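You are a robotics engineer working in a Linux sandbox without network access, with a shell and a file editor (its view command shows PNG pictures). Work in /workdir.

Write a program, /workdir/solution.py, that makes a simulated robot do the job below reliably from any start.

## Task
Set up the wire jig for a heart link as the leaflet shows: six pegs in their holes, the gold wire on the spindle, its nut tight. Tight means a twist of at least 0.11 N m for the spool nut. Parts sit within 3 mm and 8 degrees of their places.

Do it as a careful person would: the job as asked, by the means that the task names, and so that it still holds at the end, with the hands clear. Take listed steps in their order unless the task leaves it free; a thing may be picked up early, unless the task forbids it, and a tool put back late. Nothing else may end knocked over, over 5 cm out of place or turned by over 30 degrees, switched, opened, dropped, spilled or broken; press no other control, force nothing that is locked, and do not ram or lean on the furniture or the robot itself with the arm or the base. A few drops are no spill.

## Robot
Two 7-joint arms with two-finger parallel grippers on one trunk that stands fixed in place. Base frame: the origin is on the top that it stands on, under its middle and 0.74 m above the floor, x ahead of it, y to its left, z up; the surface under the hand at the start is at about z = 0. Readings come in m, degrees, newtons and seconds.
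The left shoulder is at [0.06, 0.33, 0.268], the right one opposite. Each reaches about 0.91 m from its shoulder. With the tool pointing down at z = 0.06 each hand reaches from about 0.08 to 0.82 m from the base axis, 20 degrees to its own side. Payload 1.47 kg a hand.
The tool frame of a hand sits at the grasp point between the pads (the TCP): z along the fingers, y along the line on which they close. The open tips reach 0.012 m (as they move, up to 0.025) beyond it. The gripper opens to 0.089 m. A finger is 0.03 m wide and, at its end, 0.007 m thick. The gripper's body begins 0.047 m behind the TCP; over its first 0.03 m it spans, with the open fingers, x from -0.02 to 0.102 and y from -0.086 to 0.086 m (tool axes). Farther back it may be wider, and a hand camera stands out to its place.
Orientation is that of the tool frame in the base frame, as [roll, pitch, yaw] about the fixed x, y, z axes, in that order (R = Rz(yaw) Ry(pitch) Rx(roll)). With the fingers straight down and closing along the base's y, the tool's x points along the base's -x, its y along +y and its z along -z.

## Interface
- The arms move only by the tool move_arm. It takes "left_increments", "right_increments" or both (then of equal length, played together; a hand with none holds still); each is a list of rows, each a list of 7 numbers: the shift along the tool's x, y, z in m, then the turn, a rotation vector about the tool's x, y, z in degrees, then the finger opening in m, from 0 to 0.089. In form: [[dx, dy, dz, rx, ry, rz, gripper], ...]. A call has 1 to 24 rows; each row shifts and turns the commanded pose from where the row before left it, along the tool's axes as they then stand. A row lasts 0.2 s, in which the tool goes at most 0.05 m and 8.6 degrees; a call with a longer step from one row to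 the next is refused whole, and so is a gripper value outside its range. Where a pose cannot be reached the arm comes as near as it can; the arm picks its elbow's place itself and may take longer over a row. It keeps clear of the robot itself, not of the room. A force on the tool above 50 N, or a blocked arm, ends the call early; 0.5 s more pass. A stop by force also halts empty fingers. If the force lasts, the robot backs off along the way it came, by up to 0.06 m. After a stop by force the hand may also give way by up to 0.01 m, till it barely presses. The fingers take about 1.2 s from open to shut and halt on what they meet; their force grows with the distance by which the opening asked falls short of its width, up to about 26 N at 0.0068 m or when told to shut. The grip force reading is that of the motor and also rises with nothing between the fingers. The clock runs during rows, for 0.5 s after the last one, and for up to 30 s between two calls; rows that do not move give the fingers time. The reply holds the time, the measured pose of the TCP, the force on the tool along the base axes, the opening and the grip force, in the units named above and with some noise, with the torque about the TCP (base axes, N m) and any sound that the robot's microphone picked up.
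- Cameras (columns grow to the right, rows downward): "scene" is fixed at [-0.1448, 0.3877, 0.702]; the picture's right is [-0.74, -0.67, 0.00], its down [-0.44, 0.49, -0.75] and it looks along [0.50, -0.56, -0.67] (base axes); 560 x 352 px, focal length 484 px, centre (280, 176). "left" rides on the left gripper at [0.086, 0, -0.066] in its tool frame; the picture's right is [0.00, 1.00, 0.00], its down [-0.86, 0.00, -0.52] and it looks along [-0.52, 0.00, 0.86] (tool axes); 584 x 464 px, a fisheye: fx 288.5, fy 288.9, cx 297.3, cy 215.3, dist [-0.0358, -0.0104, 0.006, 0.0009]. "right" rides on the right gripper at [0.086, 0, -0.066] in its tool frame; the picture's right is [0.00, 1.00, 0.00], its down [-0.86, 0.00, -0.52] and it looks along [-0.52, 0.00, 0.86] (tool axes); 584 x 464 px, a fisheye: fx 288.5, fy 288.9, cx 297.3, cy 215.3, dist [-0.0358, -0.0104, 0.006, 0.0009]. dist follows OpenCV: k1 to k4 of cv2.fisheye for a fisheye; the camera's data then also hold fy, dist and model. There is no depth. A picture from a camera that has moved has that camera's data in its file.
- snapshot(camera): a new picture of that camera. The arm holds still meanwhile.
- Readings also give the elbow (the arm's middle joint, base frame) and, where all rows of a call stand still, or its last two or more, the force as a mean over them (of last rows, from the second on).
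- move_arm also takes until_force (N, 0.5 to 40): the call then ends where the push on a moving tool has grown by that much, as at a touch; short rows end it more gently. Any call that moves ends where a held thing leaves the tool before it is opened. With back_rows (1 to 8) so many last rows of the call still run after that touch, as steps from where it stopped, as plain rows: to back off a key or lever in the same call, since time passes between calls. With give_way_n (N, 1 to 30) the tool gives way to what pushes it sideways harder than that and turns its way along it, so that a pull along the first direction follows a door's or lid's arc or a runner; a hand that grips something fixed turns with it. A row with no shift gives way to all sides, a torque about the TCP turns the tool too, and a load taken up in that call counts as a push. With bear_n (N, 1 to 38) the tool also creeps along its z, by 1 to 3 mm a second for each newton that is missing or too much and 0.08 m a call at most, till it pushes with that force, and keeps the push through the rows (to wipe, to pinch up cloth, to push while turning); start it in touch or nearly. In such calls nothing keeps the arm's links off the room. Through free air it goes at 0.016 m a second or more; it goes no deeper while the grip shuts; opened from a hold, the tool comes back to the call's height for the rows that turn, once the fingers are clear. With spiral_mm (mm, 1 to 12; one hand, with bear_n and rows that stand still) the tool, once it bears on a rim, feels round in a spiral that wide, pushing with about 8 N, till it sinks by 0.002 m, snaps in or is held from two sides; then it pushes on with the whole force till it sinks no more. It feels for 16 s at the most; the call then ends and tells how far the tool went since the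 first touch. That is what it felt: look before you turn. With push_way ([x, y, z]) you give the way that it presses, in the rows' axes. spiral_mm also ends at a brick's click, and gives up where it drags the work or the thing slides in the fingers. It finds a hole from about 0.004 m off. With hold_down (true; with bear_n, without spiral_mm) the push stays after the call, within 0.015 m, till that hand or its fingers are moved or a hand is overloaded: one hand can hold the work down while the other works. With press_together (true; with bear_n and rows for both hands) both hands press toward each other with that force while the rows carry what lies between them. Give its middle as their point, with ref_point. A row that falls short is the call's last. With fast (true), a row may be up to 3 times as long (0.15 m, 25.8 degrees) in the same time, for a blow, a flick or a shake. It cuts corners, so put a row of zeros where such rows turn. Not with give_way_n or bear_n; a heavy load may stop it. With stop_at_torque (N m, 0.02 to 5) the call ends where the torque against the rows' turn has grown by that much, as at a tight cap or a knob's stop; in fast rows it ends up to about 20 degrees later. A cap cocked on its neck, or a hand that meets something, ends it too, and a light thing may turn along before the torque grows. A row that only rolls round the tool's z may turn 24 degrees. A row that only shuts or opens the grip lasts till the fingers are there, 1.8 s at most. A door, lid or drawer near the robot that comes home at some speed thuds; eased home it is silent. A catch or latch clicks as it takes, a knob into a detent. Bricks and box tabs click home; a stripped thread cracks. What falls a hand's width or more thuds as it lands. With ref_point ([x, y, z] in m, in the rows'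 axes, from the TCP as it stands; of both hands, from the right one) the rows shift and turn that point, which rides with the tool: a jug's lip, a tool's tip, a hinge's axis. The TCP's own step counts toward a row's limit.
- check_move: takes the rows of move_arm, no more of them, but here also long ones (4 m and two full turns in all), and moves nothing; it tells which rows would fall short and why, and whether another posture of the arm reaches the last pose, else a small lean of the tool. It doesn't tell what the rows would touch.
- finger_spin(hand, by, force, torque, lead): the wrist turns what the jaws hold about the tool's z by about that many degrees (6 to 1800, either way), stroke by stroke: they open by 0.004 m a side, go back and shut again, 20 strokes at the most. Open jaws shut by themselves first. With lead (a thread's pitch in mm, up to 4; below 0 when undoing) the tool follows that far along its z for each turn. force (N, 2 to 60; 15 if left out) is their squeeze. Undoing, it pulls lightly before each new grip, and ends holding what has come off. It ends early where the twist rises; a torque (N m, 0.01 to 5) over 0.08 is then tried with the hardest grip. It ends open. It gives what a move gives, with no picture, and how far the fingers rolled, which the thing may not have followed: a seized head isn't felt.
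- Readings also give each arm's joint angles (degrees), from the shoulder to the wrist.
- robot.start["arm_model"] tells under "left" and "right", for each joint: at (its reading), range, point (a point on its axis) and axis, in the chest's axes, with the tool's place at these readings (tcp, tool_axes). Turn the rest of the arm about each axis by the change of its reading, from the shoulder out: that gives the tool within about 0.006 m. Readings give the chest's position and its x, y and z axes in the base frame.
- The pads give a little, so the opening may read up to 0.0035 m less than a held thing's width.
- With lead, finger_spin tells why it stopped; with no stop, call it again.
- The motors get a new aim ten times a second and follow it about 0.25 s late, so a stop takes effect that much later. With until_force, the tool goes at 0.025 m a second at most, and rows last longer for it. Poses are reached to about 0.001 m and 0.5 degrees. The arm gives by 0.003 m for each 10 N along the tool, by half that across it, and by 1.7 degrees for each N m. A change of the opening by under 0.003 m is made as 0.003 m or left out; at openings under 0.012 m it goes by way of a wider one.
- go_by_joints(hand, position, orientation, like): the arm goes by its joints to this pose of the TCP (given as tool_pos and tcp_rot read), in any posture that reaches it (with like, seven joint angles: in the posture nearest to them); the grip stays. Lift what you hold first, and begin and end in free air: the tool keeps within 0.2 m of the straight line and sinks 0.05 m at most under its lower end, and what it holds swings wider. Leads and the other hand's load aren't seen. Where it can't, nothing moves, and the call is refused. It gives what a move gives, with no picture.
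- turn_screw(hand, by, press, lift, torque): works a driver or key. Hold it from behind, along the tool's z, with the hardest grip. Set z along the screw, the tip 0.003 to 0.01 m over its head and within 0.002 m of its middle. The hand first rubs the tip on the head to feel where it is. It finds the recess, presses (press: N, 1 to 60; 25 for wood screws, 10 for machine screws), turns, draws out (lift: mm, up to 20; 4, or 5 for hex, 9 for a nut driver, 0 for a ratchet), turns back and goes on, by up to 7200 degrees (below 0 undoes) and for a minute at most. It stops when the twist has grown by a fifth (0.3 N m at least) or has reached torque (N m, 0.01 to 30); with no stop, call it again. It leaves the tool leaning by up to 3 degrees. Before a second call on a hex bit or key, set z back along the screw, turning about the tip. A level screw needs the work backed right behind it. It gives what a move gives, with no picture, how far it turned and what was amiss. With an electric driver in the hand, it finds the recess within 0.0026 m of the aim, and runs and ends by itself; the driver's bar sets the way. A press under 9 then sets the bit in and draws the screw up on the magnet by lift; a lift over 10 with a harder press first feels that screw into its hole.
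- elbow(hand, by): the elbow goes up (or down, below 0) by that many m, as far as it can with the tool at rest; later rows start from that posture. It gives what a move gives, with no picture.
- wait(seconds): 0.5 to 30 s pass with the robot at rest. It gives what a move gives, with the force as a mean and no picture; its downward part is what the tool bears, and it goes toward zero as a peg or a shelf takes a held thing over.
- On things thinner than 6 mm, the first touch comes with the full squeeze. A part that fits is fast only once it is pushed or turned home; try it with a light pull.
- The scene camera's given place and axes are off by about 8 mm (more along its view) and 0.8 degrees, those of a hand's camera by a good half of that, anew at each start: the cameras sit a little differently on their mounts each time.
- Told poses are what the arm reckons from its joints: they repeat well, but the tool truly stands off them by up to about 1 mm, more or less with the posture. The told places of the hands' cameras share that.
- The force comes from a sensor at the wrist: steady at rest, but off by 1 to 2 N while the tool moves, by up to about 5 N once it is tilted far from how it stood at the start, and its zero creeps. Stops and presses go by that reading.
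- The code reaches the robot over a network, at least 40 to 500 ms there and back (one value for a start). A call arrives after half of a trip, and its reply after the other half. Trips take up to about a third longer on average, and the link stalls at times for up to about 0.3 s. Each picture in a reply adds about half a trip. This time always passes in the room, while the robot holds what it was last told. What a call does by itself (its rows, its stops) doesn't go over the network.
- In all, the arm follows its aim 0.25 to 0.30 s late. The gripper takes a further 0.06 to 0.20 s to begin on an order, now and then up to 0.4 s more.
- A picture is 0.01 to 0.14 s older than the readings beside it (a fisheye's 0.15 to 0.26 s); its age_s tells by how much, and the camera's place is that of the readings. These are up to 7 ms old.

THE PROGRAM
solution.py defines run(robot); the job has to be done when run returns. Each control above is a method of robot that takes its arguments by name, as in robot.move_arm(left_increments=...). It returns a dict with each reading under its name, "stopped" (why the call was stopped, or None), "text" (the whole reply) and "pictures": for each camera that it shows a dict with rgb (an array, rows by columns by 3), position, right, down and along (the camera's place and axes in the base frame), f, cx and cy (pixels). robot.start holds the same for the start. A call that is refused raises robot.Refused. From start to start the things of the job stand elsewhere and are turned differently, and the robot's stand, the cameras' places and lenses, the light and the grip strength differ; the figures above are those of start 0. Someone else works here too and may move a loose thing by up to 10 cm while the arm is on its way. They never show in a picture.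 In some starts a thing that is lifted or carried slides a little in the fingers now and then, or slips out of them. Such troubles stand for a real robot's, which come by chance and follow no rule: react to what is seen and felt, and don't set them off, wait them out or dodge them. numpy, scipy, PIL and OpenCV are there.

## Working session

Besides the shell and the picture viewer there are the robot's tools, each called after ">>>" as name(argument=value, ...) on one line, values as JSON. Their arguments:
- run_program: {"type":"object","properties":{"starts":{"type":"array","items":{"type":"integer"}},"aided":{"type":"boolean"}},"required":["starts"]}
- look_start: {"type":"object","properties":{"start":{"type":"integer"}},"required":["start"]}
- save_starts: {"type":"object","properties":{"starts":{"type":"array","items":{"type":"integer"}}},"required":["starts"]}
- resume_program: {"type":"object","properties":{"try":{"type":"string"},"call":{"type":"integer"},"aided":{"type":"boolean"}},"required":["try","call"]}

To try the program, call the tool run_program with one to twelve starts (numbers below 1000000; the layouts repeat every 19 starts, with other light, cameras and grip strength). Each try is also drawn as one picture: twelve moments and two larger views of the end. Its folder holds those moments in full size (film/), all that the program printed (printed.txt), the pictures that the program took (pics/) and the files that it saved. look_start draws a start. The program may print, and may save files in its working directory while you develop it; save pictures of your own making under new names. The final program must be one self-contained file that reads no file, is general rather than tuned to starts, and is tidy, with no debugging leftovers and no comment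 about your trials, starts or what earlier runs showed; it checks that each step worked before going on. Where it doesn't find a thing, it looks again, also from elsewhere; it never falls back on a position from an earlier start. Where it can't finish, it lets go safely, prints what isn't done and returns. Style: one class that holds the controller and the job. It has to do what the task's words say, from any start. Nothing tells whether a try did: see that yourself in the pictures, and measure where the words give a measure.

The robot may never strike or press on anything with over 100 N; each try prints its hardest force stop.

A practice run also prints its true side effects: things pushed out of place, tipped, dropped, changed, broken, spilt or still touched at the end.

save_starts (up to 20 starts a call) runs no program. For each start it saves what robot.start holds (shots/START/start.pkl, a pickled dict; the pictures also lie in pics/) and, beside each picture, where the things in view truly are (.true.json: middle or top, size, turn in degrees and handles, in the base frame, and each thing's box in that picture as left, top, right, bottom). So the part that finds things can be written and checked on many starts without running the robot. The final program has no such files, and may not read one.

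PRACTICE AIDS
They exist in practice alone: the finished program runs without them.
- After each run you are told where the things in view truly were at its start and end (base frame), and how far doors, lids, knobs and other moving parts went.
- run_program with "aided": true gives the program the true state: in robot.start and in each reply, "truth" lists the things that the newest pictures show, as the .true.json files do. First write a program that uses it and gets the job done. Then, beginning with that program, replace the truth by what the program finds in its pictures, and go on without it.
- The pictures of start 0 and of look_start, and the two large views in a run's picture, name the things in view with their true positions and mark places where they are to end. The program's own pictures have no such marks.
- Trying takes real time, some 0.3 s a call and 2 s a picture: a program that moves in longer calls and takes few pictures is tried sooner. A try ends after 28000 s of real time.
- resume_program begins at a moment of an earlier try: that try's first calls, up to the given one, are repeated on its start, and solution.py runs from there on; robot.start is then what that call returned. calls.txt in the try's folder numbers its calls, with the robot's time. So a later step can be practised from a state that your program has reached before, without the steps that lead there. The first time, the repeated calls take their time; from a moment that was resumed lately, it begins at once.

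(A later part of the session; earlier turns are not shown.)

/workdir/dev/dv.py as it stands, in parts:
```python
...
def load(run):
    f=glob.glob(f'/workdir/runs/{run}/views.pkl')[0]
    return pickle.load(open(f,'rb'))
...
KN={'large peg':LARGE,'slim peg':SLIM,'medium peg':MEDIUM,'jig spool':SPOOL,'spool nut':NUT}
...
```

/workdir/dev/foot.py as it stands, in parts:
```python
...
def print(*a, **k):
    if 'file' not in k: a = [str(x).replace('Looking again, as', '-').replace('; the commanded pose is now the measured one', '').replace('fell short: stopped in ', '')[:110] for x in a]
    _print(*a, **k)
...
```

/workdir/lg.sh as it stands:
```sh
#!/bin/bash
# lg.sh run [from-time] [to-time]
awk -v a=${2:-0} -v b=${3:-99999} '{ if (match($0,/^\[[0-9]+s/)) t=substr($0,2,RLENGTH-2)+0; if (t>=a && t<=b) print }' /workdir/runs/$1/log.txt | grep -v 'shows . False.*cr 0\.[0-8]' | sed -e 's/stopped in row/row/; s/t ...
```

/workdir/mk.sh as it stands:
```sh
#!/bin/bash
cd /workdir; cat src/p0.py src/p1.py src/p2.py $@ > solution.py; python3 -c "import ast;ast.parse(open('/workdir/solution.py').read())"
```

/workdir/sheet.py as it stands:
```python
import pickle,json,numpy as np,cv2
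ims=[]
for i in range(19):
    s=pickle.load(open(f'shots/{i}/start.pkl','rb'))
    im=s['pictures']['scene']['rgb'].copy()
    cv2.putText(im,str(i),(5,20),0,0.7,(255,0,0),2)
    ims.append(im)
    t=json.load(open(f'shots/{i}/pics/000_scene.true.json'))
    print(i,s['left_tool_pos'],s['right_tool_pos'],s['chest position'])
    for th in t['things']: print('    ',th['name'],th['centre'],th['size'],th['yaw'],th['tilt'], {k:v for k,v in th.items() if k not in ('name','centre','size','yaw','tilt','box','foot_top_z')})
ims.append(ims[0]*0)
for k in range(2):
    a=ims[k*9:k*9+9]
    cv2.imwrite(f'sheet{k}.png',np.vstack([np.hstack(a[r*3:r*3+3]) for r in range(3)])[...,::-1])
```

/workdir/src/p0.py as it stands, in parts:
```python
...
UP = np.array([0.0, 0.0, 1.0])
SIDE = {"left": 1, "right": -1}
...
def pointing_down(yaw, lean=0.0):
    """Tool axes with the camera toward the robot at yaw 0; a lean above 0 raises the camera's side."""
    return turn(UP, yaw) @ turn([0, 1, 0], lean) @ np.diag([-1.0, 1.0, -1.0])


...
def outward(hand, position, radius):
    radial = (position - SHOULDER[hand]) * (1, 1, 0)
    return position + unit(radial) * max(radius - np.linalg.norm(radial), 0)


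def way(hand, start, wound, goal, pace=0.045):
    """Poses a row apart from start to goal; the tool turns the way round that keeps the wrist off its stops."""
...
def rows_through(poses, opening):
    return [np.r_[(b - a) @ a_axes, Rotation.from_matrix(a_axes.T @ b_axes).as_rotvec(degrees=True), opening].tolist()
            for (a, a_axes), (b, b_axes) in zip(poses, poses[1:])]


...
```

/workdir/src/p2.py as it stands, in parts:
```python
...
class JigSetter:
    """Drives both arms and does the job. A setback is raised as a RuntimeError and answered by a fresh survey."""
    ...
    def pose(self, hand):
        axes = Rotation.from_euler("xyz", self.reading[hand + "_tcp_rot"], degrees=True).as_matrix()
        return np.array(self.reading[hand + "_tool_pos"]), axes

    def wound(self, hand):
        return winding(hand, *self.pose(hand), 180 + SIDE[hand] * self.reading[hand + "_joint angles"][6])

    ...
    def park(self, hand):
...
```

```bash
cd /workdir && for r in 011_start{0,3,4,5,7,8,11,14}; do echo == $r; head -c 900 runs/$r/printed.txt; done; cat dev/kin.py
```

```text
== 011_start0
- the large peg doesn't go on.
- the left arm row 8 (left hand): the held thing left the tool.
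- the slim peg has to be laid down where it can be taken better.
- the right arm fell short: out of reach.
- the right arm fell short: out of reach.
- the right arm fell short: out of reach.
time 1177.5 views 147 cpu 152
Traceback (most recent call last):
  File "solution.py", line 1223, in run
    try: j.work()
         ~~~~~~^^
  File "solution.py", line 1130, in work
    self.clear_hands()
    ~~~~~~~~~~~~~~~~^^
  File "solution.py", line 1107, in clear_hands
    self.put_down(hand)
    ~~~~~~~~~~~~~^^^^^^
  File "solution.py", line 992, in put_down
    self.travel(hand, positio== 011_start3
- the large peg doesn't go on.
- the left arm row 13 (left hand): the held thing left the tool.
- no slim peg is seen.
GAVE UP
time 649.0 views 98 cpu 116
== 011_start4
- the fingers didn't close on the slim peg.
- the slim peg doesn't go on.
- the right arm fell short: out of reach.
- the right arm fell short: out of reach.
- the right arm fell short: out of reach.
- the right arm fell short: out of reach.
time 609.7 views 74 cpu 79
Traceback (most recent call last):
  File "solution.py", line 1223, in run
    try: j.work()
         ~~~~~~^^
  File "solution.py", line 1130, in work
    self.clear_hands()
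    ~~~~~~~~~~~~~~~~^^
  File "solution.py", line 1107, in clear_hands
    self.put_down(hand)
    ~~~~~~~~~~~~~^^^^^^
  File "solution.py", line 992, in put_down
    self.travel(hand, position, axes)
    ~~~~~~~~~~~^^^^^^^^^^^^^^^^^^^^^^
== 011_start5
- the slim peg isn't seen in its place.
- the spool isn't seen in its place.
- no spool is seen.
GAVE UP
time 722.2 views 107 cpu 108
== 011_start7
- the large peg has to be laid down where it can be taken better.
- the spool nut has to be laid down where it can be taken better.
- the left arm fell short: out of reach.
- the left arm fell short: out of reach.
- the left arm fell short: out of reach.
- the left arm fell short: out of reach.
time 1223.4 views 114 cpu 124
Traceback (most recent call last):
  File "solution.py", line 1223, in run
    try: j.work()
         ~~~~~~^^
  File "solution.py", line 1130, in work
    self.clear_hands()
    ~~~~~~~~~~~~~~~~^^
  File "solution.py", line 1107, in clear_hands
    self.put_down(hand)
    ~~~~~~~~~~~~~^^^^^^
  File "solution.py", line 992, in put_down
    self.travel(han== 011_start8
- the large peg has to be laid down where it can be taken better.
GAVE UP
time 373.9 views 45 cpu 67
== 011_start11
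- the right arm row 4 (right hand): the held thing left the tool.
- the large peg has to be laid down where it can be taken better.
- the right arm fell short: out of reach.
The jig is set up.
time 1402.2 views 135 cpu 160
== 011_start14
- the left arm row 7 (left hand): the held thing left the tool.
- the slim peg can't be reached.
GAVE UP
time 608.9 views 76 cpu 101
import pickle,numpy as np,sys
sys.path.insert(0,'/workdir/src')
from p0 import *
np.set_printoptions(precision=3,suppress=True,linewidth=200)
M=pickle.load(open('/workdir/shots/0/start.pkl','rb'))['arm_model']
def fk(h,q):
    m=M[h];R=np.eye(3);t=np.zeros(3);pts=[]
    for a,p,ax,qi in zip(m['at'],m['point'],m['axis'],q):
        pts.append(R@p+t+[0,0,.268])
        r=turn(unit(np.array(ax)),qi-a); t=R@(p-r@p)+t; R=R@r
    return R@m['tcp']+t+[0,0,.268],R@np.array(m['tool_axes']),np.array(pts)
def ik(h,p,R,q0=None,j3=0):
    lo,hi=np.array(M[h]['range']).T
    best=None
    for j7 in ([-120,0,120] if q0 is None else [0]):
        q=np.array([30,0,0,90,0,80,j7.__float__()]) if q0 is None else q0
        def f(q):
            a,B,_=fk(h,q); return np.r_[(a-p)*1e3,Rotation.from_matrix(R.T@B).as_rotvec(degrees=True)*3,(q[2]-j3)*.02]
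        r=least_squares(f,q,bounds=(lo,hi))
        if best is None or r.cost<best.cost-1e-3: best=r
    return best.x,np.linalg.norm(best.fun[:6])
if __name__=='__main__':
    for s in range(19):
        st=pickle.load(open(f'/workdir/shots/{s}/start.pkl','rb'));print(s,st['left_joint angles'],st['right_joint angles'])
    for name,h,p,y,l in [('park','left',(.33,.44,.22),90,15),('park','right',(.33,-.44,.22),-90,15),
      ('taker','right',(.36,-.02,.2),-90,90),('taker','right',(.36,-.12,.2),-90,90),('taker','right',(.40,-.02,.2),-90,90),('taker','right',(.36,-.02,.28),-90,90),('giverH','left',(.36,.03,.2),90,90),('giverV','left',(.36,.02,.22),270,0),
      ('taker45','right',(.36,-.02,.2),-90,45),('giver45','left',(.36,.02,.22),270,-45),
      ('nut','right',(.152,-.336,.037),0,50),('nut','right',(.152,-.336,.037),30,50),('nut','right',(.152,-.336,.037),180,-30),('nut','right',(.152,-.336,.037),180,-20),('nut','right',(.19,-.325,.037),180,-10),('nut','right',(.23,-.33,.037),180,0)]:
        q,e=ik(h,np.array(p),pointing_down(y,l));print(name,h,p,y,l,q.round(0),round(e,2),'elbow',fk(h,q)[2][3],'wrist',fk(h,q)[2][5])
```

```bash
cd /workdir && python3 -c "
import pickle,numpy as np
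np.set_printoptions(precision=3,suppress=True,linewidth=200)
s=pickle.load(open('shots/0/start.pkl','rb'))
for h in ('left','right'):
    for k,v in s['arm_model'][h].items(): print(h,k,np.array(v).round(3).tolist())
"; tail -25 runs/011_start4/calls.txt | cut -c1-260; cat runs/011_start4/printed.txt | tail -12; ls runs/011_start4
```

```text
left at [61.07, -22.9, -23.0, 123.9, -8.88, 77.57, -138.2]
left range [[-175.0, 175.0], [-116.0, 118.0], [-175.0, 175.0], [-3.0, 181.0], [-175.0, 175.0], [-95.0, 178.0], [-175.0, 175.0]]
left point [[0.06, 0.33, 0.0], [0.06, 0.33, 0.0], [0.005, 0.43, 0.27], [0.044, 0.401, 0.289], [0.314, 0.176, 0.289], [0.314, 0.176, 0.289], [0.371, 0.126, 0.192]]
left axis [[0.0, 0.0, -1.0], [0.875, 0.484, 0.0], [0.188, -0.34, -0.921], [0.632, 0.76, -0.152], [-0.729, 0.649, 0.216], [0.665, 0.747, -0.001], [0.002, 0.0, 1.0]]
359 573.1 s move_arm
360 575.5 s move_arm
361 576.8 s wait
362 577.1 s snapshot
363 578.4 s move_arm
364 579.7 s wait
365 580.0 s snapshot
366 581.3 s move_arm
367 582.3 s move_arm
368 584.6 s move_arm
369 585.9 s wait
370 586.2 s snapshot
371 587.4 s move_arm
372 589.2 s wait
373 591.0 s move_arm
374 594.1 s move_arm
375 595.1 s move_arm
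376 596.9 s wait
377 598.7 s move_arm
378 600.5 s wait
379 602.5 s move_arm
380 604.3 s wait
381 606.1 s move_arm
382 607.9 s wait
383 609.7 s move_arm
  File "solution.py", line 1107, in clear_hands
    self.put_down(hand)
    ~~~~~~~~~~~~~^^^^^^
  File "solution.py", line 992, in put_down
    self.travel(hand, position, axes)
    ~~~~~~~~~~~^^^^^^^^^^^^^^^^^^^^^^
  File "solution.py", line 759, in travel
    self.go(hand, place, place_axes)
    ~~~~~~~^^^^^^^^^^^^^^^^^^^^^^^^^
  File "solution.py", line 730, in go
    raise RuntimeError(f"the {hand} arm fell short: {self.reading['stopped'] or 'out of reach'}")
RuntimeError: the right arm fell short: out of reach
calls.txt
film
film.png
log.txt
pics
printed.txt
solution.py
views.pklTraceback (most recent call last):
  File "<string>", line 6, in <module>
    for k,v in s['arm_model'][h].items(): print(h,k,np.array(v).round(3).tolist())
                                                    ~~~~~~~~~~~~~~~~~^^^
numpy._core._exceptions._UFuncOutputCastingError: Cannot cast ufunc 'multiply' output from dtype('float64') to dtype('bool') with casting rule 'same_kind'
```

```bash
cd /workdir && python3 - <<'E'
import json,glob,numpy as np
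for s in range(19):
    f=glob.glob(f'shots/{s}/pics/*scene*.true.json')
    t=json.load(open(f[0]))
    if s==0: print(t if isinstance(t,dict) else t[:3])
    ts=t if isinstance(t,list) else t.get('things',t)
    print(s,' '.join(f"{x['name'].split()[0][:3]+x['name'].split()[-1][:1]}({x['centre'][0]*1000:.0f},{x['centre'][1]*1000:.0f}{',y%.0f'%x.get('yaw',0) if 'jig'==x['name'][-3:] else ''})" for x in ts if 'centre' in x and x['name']!='leaflet'))
E
```

```text
{'time_s': 0.0, 'things': [{'name': 'large peg', 'centre': [0.235, 0.001, 0.022], 'size': [0.022, 0.022, 0.026], 'yaw': -156.0, 'tilt': 0, 'foot_top_z': [0.009, 0.035], 'box': [259, 249, 271, 264]}, {'name': 'large peg', 'centre': [0.417, -0.067, 0.022], 'size': [0.022, 0.022, 0.026], 'yaw': -140.0, 'tilt': 0, 'foot_top_z': [0.009, 0.035], 'box': [218, 181, 229, 195]}, {'name': 'slim peg', 'centre': [0.32, 0.115, 0.03], 'size': [0.008, 0.008, 0.038], 'yaw': -90.0, 'tilt': 0, 'foot_top_z': [0.011, 0.049], 'box': [179, 258, 185, 272]}, {'name': 'slim peg', 'centre': [0.24, 0.17, 0.03], 'size': [0.008, 0.008, 0.038], 'yaw': -90.0, 'tilt': 0, 'foot_top_z': [0.011, 0.049], 'box': [183, 307, 190, 321]}, {'name': 'medium peg', 'centre': [0.364, 0.159, 0.025], 'size': [0.012, 0.012, 0.032], 'yaw': 45.0, 'tilt': 0, 'foot_top_z': [0.009, 0.041], 'box': [141, 261, 150, 276]}, {'name': 'medium peg', 'centre': [0.357, 0.104, 0.025], 'size': [0.012, 0.012, 0.032], 'yaw': -18.0, 'tilt': 0, 'foot_top_z': [0.009, 0.041], 'box': [170, 245, 178, 260]}, {'name': 'jig spool', 'centre': [0.331, -0.279, 0.029], 'size': [0.052, 0.052, 0.039], 'yaw': -52.0, 'tilt': 0, 'foot_top_z': [0.009, 0.048], 'box': [310, 143, 336, 172]}, {'name': 'spool nut', 'centre': [0.152, -0.336, 0.017], 'size': [0.028, 0.028, 0.015], 'yaw': 31.0, 'tilt': 0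, 'foot_top_z': [0.009, 0.024], 'box': [401, 180, 415, 193]}, {'name': 'wire jig', 'centre': [0.285, -0.13, 0.049], 'size': [0.194, 0.124, 0.08], 'yaw': -90.0, 'tilt': 0, 'foot_top_z': [0.009, 0.089], 'box': [235, 163, 348, 254]}, {'name': 'leaflet', 'centre': [0.569, -0.152, 0.133], 'size': [0.42, 0.193, 0.265], 'yaw': -91.0, 'tilt': 0, 'foot_top_z': [0.0, 0.265], 'box': [102, 5, 299, 215]}, {'name': 'work board', 'centre': [0.3, -0.13, 0.011], 'size': [0.78, 0.3, 0.021], 'yaw': -90.0, 'tilt': 0, 'foot_top_z': [0.0, 0.021], 'box': [68, 100, 440, 352]}]}
0 larp(235,1) larp(417,-67) slip(320,115) slip(240,170) medp(364,159) medp(357,104) jigs(331,-279) spon(152,-336) wirj(285,-130,y-90) worb(300,-130)
1 larp(468,-138) larp(449,16) slip(370,165) slip(290,220) medp(431,151) medp(399,272) jigs(462,-46) spon(256,-313) wirj(335,-80,y-90) worb(350,-80)
2 larp(437,-97) larp(408,36) slip(370,115) slip(290,170) medp(446,195) medp(410,133) jigs(462,-326) spon(234,-416) wirj(335,-130,y-90) worb(350,-130)
3 larp(393,166) larp(395,88) slip(320,215) slip(240,270) medp(271,230) medp(367,288) jigs(371,-209) spon(230,-287) wirj(285,-30,y-90) worb(300,-30)
4 larp(291,275) larp(269,219) slip(320,315) slip(240,370) medp(395,394) medp(373,348) jigs(408,159) spon(153,-143) wirj(285,70,y-90) worb(300,70)
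5 larp(397,59) larp(449,-69) slip(370,165) slip(290,220) medp(313,164) medp(427,148) jigs(463,-180) spon(192,-325) wirj(335,-80,y-90) worb(350,-80)
6 larp(417,186) larp(328,186) slip(370,265) slip(290,320) medp(325,257) medp(395,395) jigs(364,-125) spon(286,-234) wirj(335,20,y-90) worb(350,20)
7 larp(392,151) larp(273,240) slip(320,265) slip(240,320) medp(373,368) medp(273,353) jigs(287,-150) spon(166,-234) wirj(285,20,y-90) worb(300,20)
8 larp(327,14) larp(248,15) slip(320,115) slip(240,170) medp(399,207) medp(303,253) jigs(401,-211) spon(193,-320) wirj(285,-130,y-90) worb(300,-130)
9 larp(416,250) larp(464,284) slip(370,315) slip(290,370) medp(395,341) medp(316,381) jigs(377,-104) spon(230,-188) wirj(335,70,y-90) worb(350,70)
10 larp(265,219) larp(309,203) slip(320,315) slip(240,370) medp(289,424) medp(417,354) jigs(268,-115) spon(214,-219) wirj(285,70,y-90) worb(300,70)
11 larp(456,-163) larp(338,104) slip(370,165) slip(290,220) medp(322,242) medp(375,300) jigs(284,-238) spon(221,-290) wirj(335,-80,y-90) worb(350,-80)
12 larp(416,-94) larp(361,113) slip(320,165) slip(240,220) medp(348,279) medp(296,231) jigs(275,-229) spon(184,-290) wirj(285,-80,y-90) worb(300,-80)
13 larp(304,100) larp(364,187) slip(320,215) slip(240,270) medp(416,229) medp(296,299) jigs(234,-202) spon(240,-319) wirj(285,-30,y-90) worb(300,-30)
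14 larp(277,68) larp(452,25) slip(370,165) slip(290,220) medp(402,218) medp(454,228) jigs(383,-243) spon(187,-360) wirj(335,-80,y-90) worb(350,-80)
15 larp(303,-224) larp(399,-71) slip(320,165) slip(240,220) medp(401,234) medp(352,182) jigs(370,-268) spon(235,-334) wirj(285,-80,y-90) worb(300,-80)
16 larp(239,95) larp(259,-159) slip(320,215) slip(240,270) medp(268,284) medp(290,343) jigs(349,-189) spon(237,-252) wirj(285,-30,y-90) worb(300,-30)
17 larp(364,-221) larp(456,100) slip(370,165) slip(290,220) medp(400,287) medp(314,309) jigs(442,-302) spon(192,-316) wirj(335,-80,y-90) worb(350,-80)
18 larp(422,-48) larp(422,86) slip(370,115) slip(290,170) medp(305,254) medp(466,99) jigs(386,-290) spon(290,-384) wirj(335,-130,y-90) worb(350,-130)
```

```bash
cd /workdir && cat dev/exp.py | head -30; cat > dev/exp.py <<'E'

def run(robot):
    np.set_printoptions(precision=3, suppress=True, linewidth=200)
    j = JigSetter(robot)
    for h in SIDE: print(h, j.pose(h)[0], robot.start[h+'_tcp_rot'], robot.start[h+'_joint angles'], j.wound(h))
    print(robot.start['text'][:1500])
E
./mk.sh dev/exp.py; grep -n "" runs/011_start4/calls.txt | sed -n '300,330p' | cut -c1-100
```

```text
np.set_printoptions(precision=1, suppress=True, linewidth=200)
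def run(robot):
    j=JigSetter(robot); j.reading=robot.wait(seconds=.5)
    h=min(SIDE,key=j.gap); j.opening[h]=0.; g=j.gap(h)
    name,push=('slim peg',.01) if g<.01 else ('spool nut',.0044) if g<.03 else ('jig spool',.052)
    p0,R=j.pose(h); print(p0*1e3)
    def spiral(tag):
        t=j.reading['time']; p1=j.pose(h)[0]
        j.play(h,[[0]*7]*2,bear_n=8,spiral_mm=4,push_way=(-UP@R).tolist())
        print(tag,(p1-p0)*1e3,(j.pose(h)[0]-p0)*1e3,'dt %.1f'%(j.reading['time']-t),j.reading['stopped'][28:-45])
        print([(t['centre'],t['tilt'],t['yaw']) for t in robot.snapshot(camera=h)['truth'] if t['name'] in(name,'wire jig')])
    spiral('home')
    for off in ((.0025,0),(0,-.003),(-.002,.002)):
        j.go(h,np.r_[j.pose(h)[0][:2],p0[2]+push+.004],R,.004)
        j.go(h,p0+(*off,push+.004),R,.004); j.go(h,p0+(*off,push-.004),R,.0008,until_force=3)
        spiral(off)
300:300 490.4 s move_arm
301:301 494.0 s move_arm
302:302 496.1 s move_arm
303:303 498.8 s move_arm
304:304 500.0 s move_arm
305:305 501.3 s wait
306:306 501.6 s snapshot
307:307 503.0 s move_arm
308:308 504.2 s wait
309:309 504.5 s snapshot
310:310 505.9 s move_arm
311:311 509.4 s move_arm
312:312 511.0 s move_arm
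313:313 512.3 s wait
314:314 513.7 s move_arm
315:315 515.1 s move_arm
316:316 517.0 s move_arm
317:317 519.8 s move_arm
318:318 520.9 s go_by_joints
319:319 526.1 s move_arm
320:320 527.4 s wait
321:321 527.7 s snapshot
322:322 529.3 s move_arm
323:323 531.6 s move_arm
324:324 532.9 s wait
325:325 533.2 s snapshot
326:326 534.5 s move_arm
327:327 536.9 s move_arm
328:328 538.7 s move_arm
329:329 540.0 s wait
330:330 540.3 s snapshot
```

>>> resume_program(try="011_start4", call=375)

```text
start 4: the program ran to its end; ended at 595 s after 0 calls; force stops 0; side effects: wj side0 is still touched; picture: runs/016_start4/film.png
truly, at the start (base frame, m): large peg middle [0.291, 0.275, 0.022], turned -143.0 degrees; large peg middle [0.269, 0.219, 0.022], turned 125.0 degrees; slim peg middle [0.32, 0.315, 0.03], turned -90.0 degrees; slim peg middle [0.24, 0.37, 0.03], turned -90.0 degrees; medium peg middle [0.395, 0.394, 0.025], turned -136.0 degrees; medium peg middle [0.373, 0.348, 0.025], turned 104.0 degrees; jig spool middle [0.408, 0.159, 0.029], turned 104.0 degrees; spool nut middle [0.153, -0.143, 0.017], turned 23.0 degrees; leaflet middle [0.566, -0.014, 0.133], turned -90.0 degrees; wire jig middle [0.285, 0.07, 0.049], turned -90.0 degrees; work board middle [0.3, 0.07, 0.011], turned -90.0 degrees
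truly, at the end (base frame, m): large peg middle [0.299, 0.116, 0.04], turned -129.0 degrees; large peg middle [0.299, 0.088, 0.04], turned 95.0 degrees; slim peg middle [0.235, 0.138, 0.107], turned 47.0 degrees; slim peg middle [0.271, 0.088, 0.046], turned 75.0 degrees; medium peg middle [0.395, 0.394, 0.025], turned -136.0 degrees; medium peg middle [0.373, 0.348, 0.025], turned 104.0 degrees; jig spool middle [0.408, 0.159, 0.029], turned 104.0 degrees; spool nut middle [0.153, -0.143, 0.017], turned 23.0 degrees; wire jig middle [0.285, 0.07, 0.049], turned -90.0 degrees; work board middle [0.3, 0.07, 0.011], turned -90.0 degrees; leaflet middle [0.566, -0.014, 0.133], turned -90.0 degrees
left [0.33  0.44  0.251] [180.0, -15.1, -89.7] [-28.6, -30.2, -3.0, 140.8, 11.7, 77.5, -124.2] 68.1922573954414
right [0.238 0.143 0.131] [-179.9, 14.6, 61.4] [66.8, 66.5, 6.9, 34.1, 176.0, -94.1, -170.9] 172.03618064752254
time: 595.1
left_tool_pos: [0.3303, 0.4398, 0.2505]
left_tcp_rot: [180.0, -15.1, -89.7]
left_ft_force: [-0.1, 0.5, 0.0]
left_moment: [-0.07, 0.01, 0.0]
left_finger_gap: 0.0195
left_grasp_force: 0.0
left_joint angles: [-28.6, -30.2, -3.0, 140.8, 11.7, 77.5, -124.2]
left_elbow: [-0.0309, 0.2831, 0.5481]
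right_tool_pos: [0.2381, 0.1426, 0.1314]
right_tcp_rot: [-179.9, 14.6, 61.4]
right_ft_force: [-0.1, 1.0, -0.8]
right_moment: [-0.15, 0.01, 0.02]
right_finger_gap: 0.0082
right_grasp_force: 24.0
right_joint angles: [66.8, 66.5, 6.9, 34.1, 176.0, -94.1, -170.9]
right_elbow: [0.1679, -0.0622, 0.3369]
right hand out of reach, approached as far as the arm can: row 1 (row 1: joint 5, 6 at its end (1 is at the shoulder); short by 0.004 m and 6.0 degrees)
right joints allow a turn about the tool's z of: [340.0, -10.0]
chest position: [0.0001, -0.0001, 0.2679]
chest axes: [[1.0, 0.0, 0.0], [0.0, 1.0, 0.0], [0.0, 0.0, 1.0]]
```

```bash
cd /workdir && ./lg.sh 011_start5 480 700 | cut -c1-150; echo; ./lg.sh 011_start8 140 | grep -v "no reach" | cut -c1-150 | head -40
```

```text
[487s v69] close left medium peg [427.2 147.7 29.9] t3 err[0.4 -0.4 -0.1] tt0 gap 12.0 local [0. 0. 21.4]
[494s v70] in_hand d [-0.7 0. 0.] ang -1.9 cr 1.66 foot 86.5 err[-0.4 -0.6 -0.4] tt2 jig [334.7 -47.9 36.9 0.2] 28
[498s v71] in_hand d [-0.4 0. -0.] ang -1.8 cr 1.70 foot 42.3 err[-0.8 -0.3 -0.7] tt2 jig [334.8 -48.2 36.9 0.2] 21
[506s v71] stop left [294.2 -47.9 69.3] [-0.1, 0.0, 0.3] row 7 (left hand): touch
[507s v72] in_hand d [0.3 0. -0.] ang -2.1 cr 1.37 foot 26.9 err[-0.1 -0.2 -0.] tt2 jig [334.8 -48.2 36.9 0.2] 18
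[511s v73] shows 5 True [0. 0. -0.4] t 1 cr 1.40
[511s v73] STEP 6 spool
[519s v74] plan spool [463. -179.9 28.6] t0 err[-0. 0.1 -0.4] tt0 -> seat right rho 280 lean 0 gap 68
[525s v75] plan spool [466. -184.8 34.5] t19 err[3. -4.8 5.5] tt0 -> seat right rho 280 lean 0 gap 68
[536s v76] close right spool [465.7 -184.7 34.4] t19 err[2.7 -4.7 5.4] tt0 gap 50.0 local [0.5 0.1 24.5]
[542s v77] in_hand d [0.3 0. 0.] ang 18.0 cr 1.40 foot 109.0 err[0.4 -6.8 3.9] tt19 jig [335.4 -47.7 36.9 -0.1] 29
[544s v77] stop right [335.4 -150.4 140.] [-0.5, 0.2, 0.7] row 4 (right hand): touch
[545s v78] in_hand d [0.1 0. -0.] ang 17.6 cr 1.40 foot 97.3 err[0.4 -6.9 4.] tt18 jig [335.3 -47.9 36.7 -0.1] 29
[554s v78] stop right [334.9 -151.3 112.9] [-1.5, -1.3, 4.1] row 13 (right hand): touch
[555s v79] in_hand d [-1.7 0. -1.9] ang 19.3 cr 1.00 foot 71.1 err[0.1 -7.2 -18.6] tt8 jig [335.3 -47.9 36.7 -0.1] 27
[560s v80] SETBACK RuntimeError("the spool isn't seen in its place")
[584s v84] shows 0 True [-0.2 0.1 -0.2] t 1 cr 1.53
[584s v84] shows 1 True [-0. 0.3 -0.5] t 1 cr 1.38
[584s v84] shows 2 True [-0.2 -0.3 0.3] t 1 cr 1.40
[584s v84] shows 3 True [-0.1 0.1 0.3] t 1 cr 1.41
[584s v84] shows 4 True [0.3 -0.1 0.] t 1 cr 1.63
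[584s v84] shows 5 True [0.5 -0.4 0.1] t 3 cr 1.44
[652s v96] survey {'thorough': True} cpu 16 done [0, 1, 2, 3, 4, 5] jig [334.9 -47.9 36.7 -0.1]
 spool nut [192.7 -324.5 12.5] t50 err[0.7 0.5 0.5] tt49
[652s v96] STEP 6 spool
[652s v96] SETBACK RuntimeError('no spool is seen')
[690s v100] shows 0 True [-0.4 0.2 -0.2] t 1 cr 1.53
[690s v100] shows 1 True [-0.3 0.3 -0.2] t 1 cr 1.55
[690s v100] shows 2 True [-0.2 -0.2 0.3] t 1 cr 1.35
[690s v100] shows 3 True [-0.4 0. 0.3] t 1 cr 1.47
[690s v100] shows 4 True [0.1 -0. 0.1] t 2 cr 1.57
[690s v100] shows 5 True [0.3 -0.4 0.2] t 2 cr 1.51

[165s v22] plan large peg [247.8 14.4 27.] t0 err[-0.2 -0.6 -0.] tt0 -> seat left rho 149 lean 0 gap 38
[171s v23] plan large peg [247.7 14.9 27.] t0 err[-0.3 -0.1 0.] tt0 -> seat left rho 149 lean 0 gap 38
[185s v24] close left large peg [247.9 14.9 27.] t0 err[-0.1 -0.1 0.] tt0 gap 22.0 local [0.1 -0.3 20.5]
[192s v25] in_hand d [-0.2 0. -0.] ang 0.6 cr 1.50 foot 79.1 err[-0.5 -0. 0.1] tt0 jig [284.7 -98.2 37.1 0.3] 47
[197s v26] in_hand d [-0. 0. 0.] ang 0.9 cr 1.54 foot 43.7 err[-0.3 -0.1 -0.3] tt0 jig [284.7 -98.4 37. 0.4] 35
[205s v26] stop left [298.9 -112.5 65.5] [0.0, 0.3, 0.8] row 7 (left hand): touch
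[206s v27] in_hand d [2.1 -0. -1.6] ang -0.5 cr 1.04 foot 28.6 err[-2.4 -0.3 1.7] tt0 jig [284.7 -98.4 37. 0.4] 32
[211s v28] shows 0 True [-0.8 -0.1 0.3] t 1 cr 1.39
[211s v28] STEP 1 large peg
[216s v29] plan large peg [327. 8.9 20.] t90 err[-0.1 -0.1 -0.] tt90 -> move left rho 141 lean 0 gap 38
[221s v30] plan large peg [327.3 9. 20.1] t90 err[0.3 0. 0.1] tt90 -> move left rho 141 lean 0 gap 38
[234s v31] close left large peg [327.1 9.1 20.2] t90 err[0. 0.1 0.2] tt90 gap 22.0 local [-0.9 -0.3 17.5]
[235s v31] SETBACK RuntimeError('the large peg has to be laid down where it can be taken better')
[285s v35] shows 0 True [-0.3 -0.4 -0.3] t 1 cr 1.46
[326s v41] survey {'thorough': False} cpu 24 done [0] jig [284.9 -98. 37.2 0.1]
 spool [401.3 -210.9 28.7] t0 err[0.3 0.1 -0.3] tt0
 spool nut [193.5 -319.6 16.5] t0 err[0.5 0.4 -0.5] tt0
 large peg [360.6 0.2 20.] t90 err[-0.3 -0.8 -0.] tt90
 medium peg [398.2 206.9 30.] t0 err[-0.8 -0.1 0.] tt0
 medium peg [303. 252.2 30.] t0 err[0. -0.8 0.] tt0
 slim peg [319.9 114. 35.] t0 err[-0.1 -1. -0.] tt0
 slim peg [239.6 168.9 35.] t0 err[-0.4 -1.1 -0.] tt0
[326s v41] STEP 1 large peg
[355s v42] plan large peg [360.6 0.2 20.] t90 err[-0.3 -0.8 -0.] tt90 -> move left rho 139 lean 0 gap 38
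[360s v43] plan large peg [360.7 0.1 20.] t90 err[-0.2 -0.9 0.] tt90 -> move left rho 139 lean 0 gap 38
[372s v44] close left large peg [360.5 0.2 20.2] t90 err[-0.4 -0.8 0.2] tt90 gap 21.7 local [-0.5 0.3 16.3]
[374s v44] SETBACK RuntimeError('the large peg has to be laid down where it can be taken better')
```

```bash
cd /workdir && grep -h "plan spool nut" runs/0{09,10,11}*/log.txt | sed -e 's/  */ /g' | cut -c1-140 | awk 'NR%2==1' | head -30; ./lg.sh 011_start7 700 | grep -v "no reach" | cut -c1-150 | tail -22
```

```text
[964s v109] plan spool nut [ 255.8 -313.2 16. ] t0 err[-0.2 -0.2 -1. ] tt0 -> seat left rho 73 lean 0 gap 43 cpu 1.0
[1126s v144] plan spool nut [ 154.2 -336.9 16.5] t0 err[ 2.2 -0.9 -0.5] tt0 -> move right rho 184 lean -30 gap 43 cpu 3.7
[1156s v124] plan spool nut [ 221.2 -289.9 16.5] t0 err[ 0.2 0.1 -0.5] tt0 -> seat left rho 120 lean 0 gap 43 cpu 1.0
[775s v92] plan spool nut [ 166.6 -233.4 16.4] t0 err[ 0.6 0.6 -0.6] tt0 -> move right rho 183 lean -20 gap 43 cpu 4.6
[1172s v111] plan spool nut [ 199.9 -229.7 16.5] t0 err[ 0.9 0.3 -0.5] tt0 -> seat left rho 46 lean 0 gap 43 cpu 1.7
[759s v89] stop right [285.9 -42.7 78.1] [-0.8, 0.9, 0.9] row 11 (right hand): touch
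[760s v90] in_hand d [-0. 0. -0.] ang -0.3 cr 1.71 foot 37.4 err[0.2 0.2 -0.1] tt0 jig [285.9 52.3 37. -0.2] 15
[765s v91] shows 6 True [0.6 -0.3 -0.5] t 0 cr 1.75
[765s v91] STEP 7 spool nut
[775s v92] plan spool nut [166.6 -233.4 16.4] t0 err[0.6 0.6 -0.6] tt0 -> move right rho 183 lean -20 gap 43
[914s v93] plan spool nut [166.8 -233.5 16.5] t0 err[0.8 0.5 -0.5] tt0 -> move right rho 183 lean -20 gap 43
[1034s v94] close right spool nut [166.8 -233.5 16.6] t0 err[0.8 0.5 -0.4] tt0 gap 26.9 local [0.4 0.4 25.9]
[1036s v94] SETBACK RuntimeError('the spool nut has to be laid down where it can be taken better')
[1082s v98] shows 0 True [0. 0.1 -0.5] t 0 cr 1.63
[1082s v98] shows 1 True [0. 0. -0.7] t 1 cr 1.50
[1082s v98] shows 2 True [0. -0.1 -0.5] t 1 cr 1.50
[1082s v98] shows 3 True [-0. -0.2 -0.4] t 0 cr 1.64
[1082s v98] shows 4 True [-0.4 0.4 -0.5] t 0 cr 1.58
[1082s v98] shows 5 True [0.5 -0.3 0.2] t 1 cr 1.62
[1082s v98] shows 6 True [0.6 0. -0.1] t 0 cr 1.74
[1153s v110] survey {'thorough': True} cpu 10 done [0, 1, 2, 3, 4, 5, 6] jig [284.9 52.1 37. 0.2]
 spool nut [199.9 -229.7 16.5] t0 err[0.9 0.3 -0.5] tt0
[1153s v110] STEP 7 spool nut
[1172s v111] plan spool nut [199.9 -229.7 16.5] t0 err[0.9 0.3 -0.5] tt0 -> seat left rho 46 lean 0 gap 43
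[1181s v112] plan spool nut [199.6 -230.3 16.4] t0 err[0.6 -0.3 -0.6] tt0 -> seat left rho 46 lean 0 gap 43
[1195s v113] close left spool nut [199.6 -230.3 16.4] t0 err[0.6 -0.3 -0.6] tt0 gap 27.9 local [-0.2 0.4 22.1]
[1207s v113] SETBACK RuntimeError('the left arm fell short: out of reach')grep: runs/009*/log.txt: No such file or directory
```

```bash
cd /workdir && cat > dev/moves.py <<'E'
import sys; sys.path.insert(0,'/workdir/dev')
from dv import *
for run in sys.argv[1:]:
    vs=load(run); last={}
    print('==',run)
    for i,v in enumerate(vs):
        held=v['held'][0] if v['held'] else None
        for t in v['truth'] or []:
            if t['name'] not in KN and t['name']!='wire jig': continue
            L=last.setdefault(t['name'],[]); c=np.array(t['centre'])
            if not any(np.linalg.norm(c-a)<.0025 and abs(t['tilt']-b)<8 for a,b in L):
                if i>22 and t['centre'][2]<.045 and not (t['tilt']<4 and t['centre'][2]>.038 and t['name']!='wire jig'): print(i,round(v['time']),v['tag'][-40:],t['name'],(c*1000).round(),t['tilt'],'held',held)
                L.append((c,t['tilt']))
E
python3 dev/moves.py 011_start8 011_start7 011_start11 011_start5 011_start0 011_start3 011_start14 010_start1 010_start2 | cut -c1-130; python3 - <<'E'
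import json,glob
for s in range(19):
    t=json.load(open(glob.glob(f'/workdir/shots/{s}/pics/*scene*.true.json')[0]))['things']
    print(s,[(x['name'],x['centre'],x['tilt']) for x in t if x['tilt'] or (x['name']=='spool nut' and x['centre'][2]!=.017)])
E
```

```text
== 011_start8
32 267 survey/inspect/find_jig/sweep/look_from large peg [361.  -4.  20.] 90 held None
== 011_start7
32 279 survey/inspect/find_jig/sweep/look_from large peg [381. 244.  20.] 90 held None
95 1067 survey/inspect/find_jig/sweep/look_from spool nut [ 199. -230.   17.] 0 held None
== 011_start11
25 217 survey/inspect/find_jig/sweep/look_from large peg [ 447. -103.   20.] 90 held None
49 461 survey/inspect/find_jig/sweep/look_from large peg [421.  64.  20.] 90 held None
70 696 survey/inspect/find_jig/sweep/look_from large peg [445. -40.  19.] 47 held None
== 011_start5
== 011_start0
47 332 survey/inspect/find_jig/sweep/look_from large peg [390. -83.  19.] 46 held None
73 524 run/work/do/do/seat large peg [299. -84.  41.] 4 held large peg
85 628 survey/inspect/find_jig/sweep/look_from slim peg [284.  28.  13.] 90 held None
104 794 survey/inspect/find_jig/sweep/look_from slim peg [205.   9.  13.] 90 held None
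== 011_start3
45 292 survey/inspect/find_jig/sweep/look_from large peg [394.  33.  22.] 0 held None
72 494 survey/inspect/find_jig/sweep/look_from slim peg [291.  87.  13.] 90 held None
== 011_start14
39 321 survey/inspect/find_jig/sweep/look_from slim peg [320. 130.  13.] 90 held None
== 010_start1
59 528 survey/inspect/find_jig/sweep/look_from slim peg [302. -11.  41.] 90 held None
== 010_start2
34 255 run/work/do/do/seat large peg [349. -84.  41.] 4 held large peg
39 309 survey/inspect/find_jig/sweep/look_from slim peg [323. -91.  41.] 90 held None
0 []
1 []
2 []
3 []
4 []
5 [('spool nut', [0.192, -0.325, 0.012], 49)]
6 []
7 [('large peg', [0.273, 0.24, 0.02], 90)]
8 [('large peg', [0.327, 0.014, 0.02], 90)]
9 []
10 []
11 [('large peg', [0.338, 0.104, 0.02], 90)]
12 []
13 []
14 [('spool nut', [0.187, -0.36, 0.009], 11)]
15 []
16 []
17 [('spool nut', [0.192, -0.316, 0.012], 51)]
18 []
```

```bash
cd /workdir && cat > dev/exp.py <<'E'

import re
def run(robot):
    np.set_printoptions(precision=3, suppress=True, linewidth=200)
    j = JigSetter(robot)
    for h in SIDE: j.park(h)
    def ask(hand, position, axes):
        above = outward(hand, position, 0.29) + 0.1 * UP, axes
        poses = way(hand, j.pose(hand), j.wound(hand), above)[:-1:6] + [above, (position, axes)]
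        t = robot.check_move(**{hand + "_increments": rows_through(poses, 0.04)})['text']
        return len(poses) - 1, t
    for p in ((.166,-.234),(.152,-.336),(.192,-.325)):
        for yaw in (0,90):
            n,t=ask('left',np.r_[p,.04],pointing_down(yaw)); print('L',p,yaw,n,t[:420])
    for p in ((.152,-.336),(.192,-.325)):
        for yaw,lean in ((180,0),(180,-20),(0,30)):
            n,t=ask('right',np.r_[p,.04],pointing_down(yaw,lean)); print('R',p,yaw,lean,n,t[:420])
E
./mk.sh dev/exp.py
```

```text
(no output)
```

>>> run_program(starts=[7], aided=true)

```text
start 7: the program ran to its end; ended at 12 s after 14 calls; force stops 0; side effects: none; picture: runs/017_start7/film.png
truly, at the start (base frame, m): large peg middle [0.392, 0.151, 0.022], turned -90.0 degrees; large peg middle [0.273, 0.24, 0.02], turned 91.0 degrees; slim peg middle [0.32, 0.265, 0.03], turned -90.0 degrees; slim peg middle [0.24, 0.32, 0.03], turned -90.0 degrees; medium peg middle [0.373, 0.368, 0.025], turned 70.0 degrees; medium peg middle [0.273, 0.353, 0.025], turned 123.0 degrees; jig spool middle [0.287, -0.15, 0.029], turned 71.0 degrees; spool nut middle [0.166, -0.234, 0.017], turned 120.0 degrees; leaflet middle [0.57, 0.02, 0.133], turned -90.0 degrees; wire jig middle [0.285, 0.02, 0.049], turned -90.0 degrees; work board middle [0.3, 0.02, 0.011], turned -90.0 degrees
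truly, at the end (base frame, m): large peg middle [0.392, 0.151, 0.022], turned -90.0 degrees; large peg middle [0.273, 0.24, 0.02], turned 91.0 degrees; slim peg middle [0.32, 0.265, 0.03], turned -90.0 degrees; slim peg middle [0.24, 0.32, 0.03], turned -90.0 degrees; medium peg middle [0.373, 0.368, 0.025], turned 70.0 degrees; medium peg middle [0.273, 0.353, 0.025], turned 123.0 degrees; jig spool middle [0.287, -0.15, 0.029], turned 71.0 degrees; spool nut middle [0.166, -0.234, 0.017], turned 120.0 degrees; teal t-shirt middle [0.137, -0.77, 0.022], its own corners (two of the hem, then the upper outer ends) [[0.087, -0.793, 0.003], [0.141, -0.764, 0.002], [0.17, -0.832, 0.001], [0.093, -0.655, 0.002]], the middle of its top edge [0.182, -0.735, 0.002], 22% lying open
L (0.166, -0.234) 0 4 left hand would fall short: row 3, 4 (row 3: the arm would meet the other arm; short by 0.055 m and 7.0 degrees; no clear posture reaches the last pose from here; it does with the tool turned by [-15.0, 0.0, 0.0] degrees about the base axes)
L (0.166, -0.234) 90 4 left hand would fall short: row 3, 4 (row 3: the arm would meet the other arm; short by 0.049 m and 1.0 degrees; no clear posture reaches the last pose from here; it does with the tool turned by [-15.0, 0.0, 0.0] degrees about the base axes)
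L (0.152, -0.336) 0 4 left hand would fall short: row 3, 4 (row 3: the arm would meet the other arm; short by 0.19 m and 21.0 degrees; no clear posture reaches the last pose from here)
L (0.152, -0.336) 90 4 left hand would fall short: row 3, 4 (row 3: the arm would meet the other arm; short by 0.144 m and 3.0 degrees; no clear posture reaches the last pose from here)
L (0.192, -0.325) 0 4 left hand would fall short: row 3, 4 (row 3: the arm would meet the other arm; short by 0.165 m and 19.0 degrees; no clear posture reaches the last pose from here; it does with the tool turned by [-21.0, 21.0, 0.0] degrees about the base axes)
L (0.192, -0.325) 90 4 left hand would fall short: row 3, 4 (row 3: the arm would meet the other arm; short by 0.105 m and 2.0 degrees; no clear posture reaches the last pose from here)
R (0.152, -0.336) 180 0 4 right hand would fall short: row 4 (row 4: joint 2, 4 at its end (1 is at the shoulder); short by 0.074 m and 0.0 degrees; no clear posture reaches the last pose from here; it does with the tool turned by [0.0, 30.0, 0.0] degrees about the base axes)
R (0.152, -0.336) 180 -20 4 right hand would fall short: row 4 (row 4: the arm would meet the robot's body; short by 0.007 m and 0.0 degrees; no clear posture reaches the last pose from here; it does with the tool turned by [0.0, 15.0, 0.0] degrees about the base axes)
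R (0.152, -0.336) 0 30 7 right hand would fall short: row 7 (row 7: the arm would meet the robot's body; short by 0.056 m and 0.0 degrees; no clear posture reaches the last pose from here; it does with the tool turned by [0.0, 30.0, 0.0] degrees about the base axes)
R (0.192, -0.325) 180 0 4 right hand would fall short: row 4 (row 4: joint 4 at its end (1 is at the shoulder); short by 0.042 m and 0.0 degrees; another posture of the arm reaches the last pose)
R (0.192, -0.325) 180 -20 4 every row is in reach
R (0.192, -0.325) 0 30 4 every row is in reach
```

```bash
cd /workdir && cat dev/sheet.py | head -20; python3 dev/sheet.py 60 011_start5:79,80,82,83,84:0.335,-0.142,0.08 011_start3:72,73,74,75,76:0.291,0.087,0.013 011_start14:39,40,41,42,43:0.32,0.13,0.013 010_start2:39,40,41,42,43:0.323,-0.091,0.041; python3 - <<'E'
import sys; sys.path.insert(0,'/workdir/dev')
from dv import *
vs=load('011_start5')
print([t for t in vs[83]['truth'] if 'spool' in t['name']])
E
```

```text
from dv import *
# sheet.py half run:idx[,idx]:where ...   where = x,y,z (mm) or 'h' (between the fingers)
half=int(sys.argv[1]); ims=[]
for a in sys.argv[2:]:
    run,idx,w=a.split(':'); vs=load(run)
    for i in map(int,idx.split(',')):
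        v=vs[i]; P=v['tool']+v['tool_axes'][:,2]*.025 if w=='h' else [float(x)/1e3 for x in w.split(',')]
        im=crop(v,P,half,160/half,1.2); cv2.putText(im,f'{run[9:]}:{i}',(5,20),0,.6,(255,255,0),2); ims.append(im)
save('/workdir/a.png',grid(ims,min(len(ims),5)))
[{'name': 'jig spool', 'centre': [0.335, -0.118, 0.063], 'size': [0.052, 0.052, 0.039], 'yaw': 3.0, 'tilt': 90, 'foot_top_z': [0.031, 0.095]}, {'name': 'spool nut', 'centre': [0.192, -0.325, 0.012], 'size': [0.028, 0.028, 0.015], 'yaw': -59.0, 'tilt': 49, 'foot_top_z': [-0.008, 0.032]}]
```

```bash
cd /workdir && python3 dev/sheet.py 70 011_start5:79,80,82,83,84:335,-142,80 011_start3:72,73,74,75,76:291,87,13 011_start14:39,40,41,42,43:320,130,13 010_start2:39,40,41,42,43:323,-91,41
```

```text
(no output)
```

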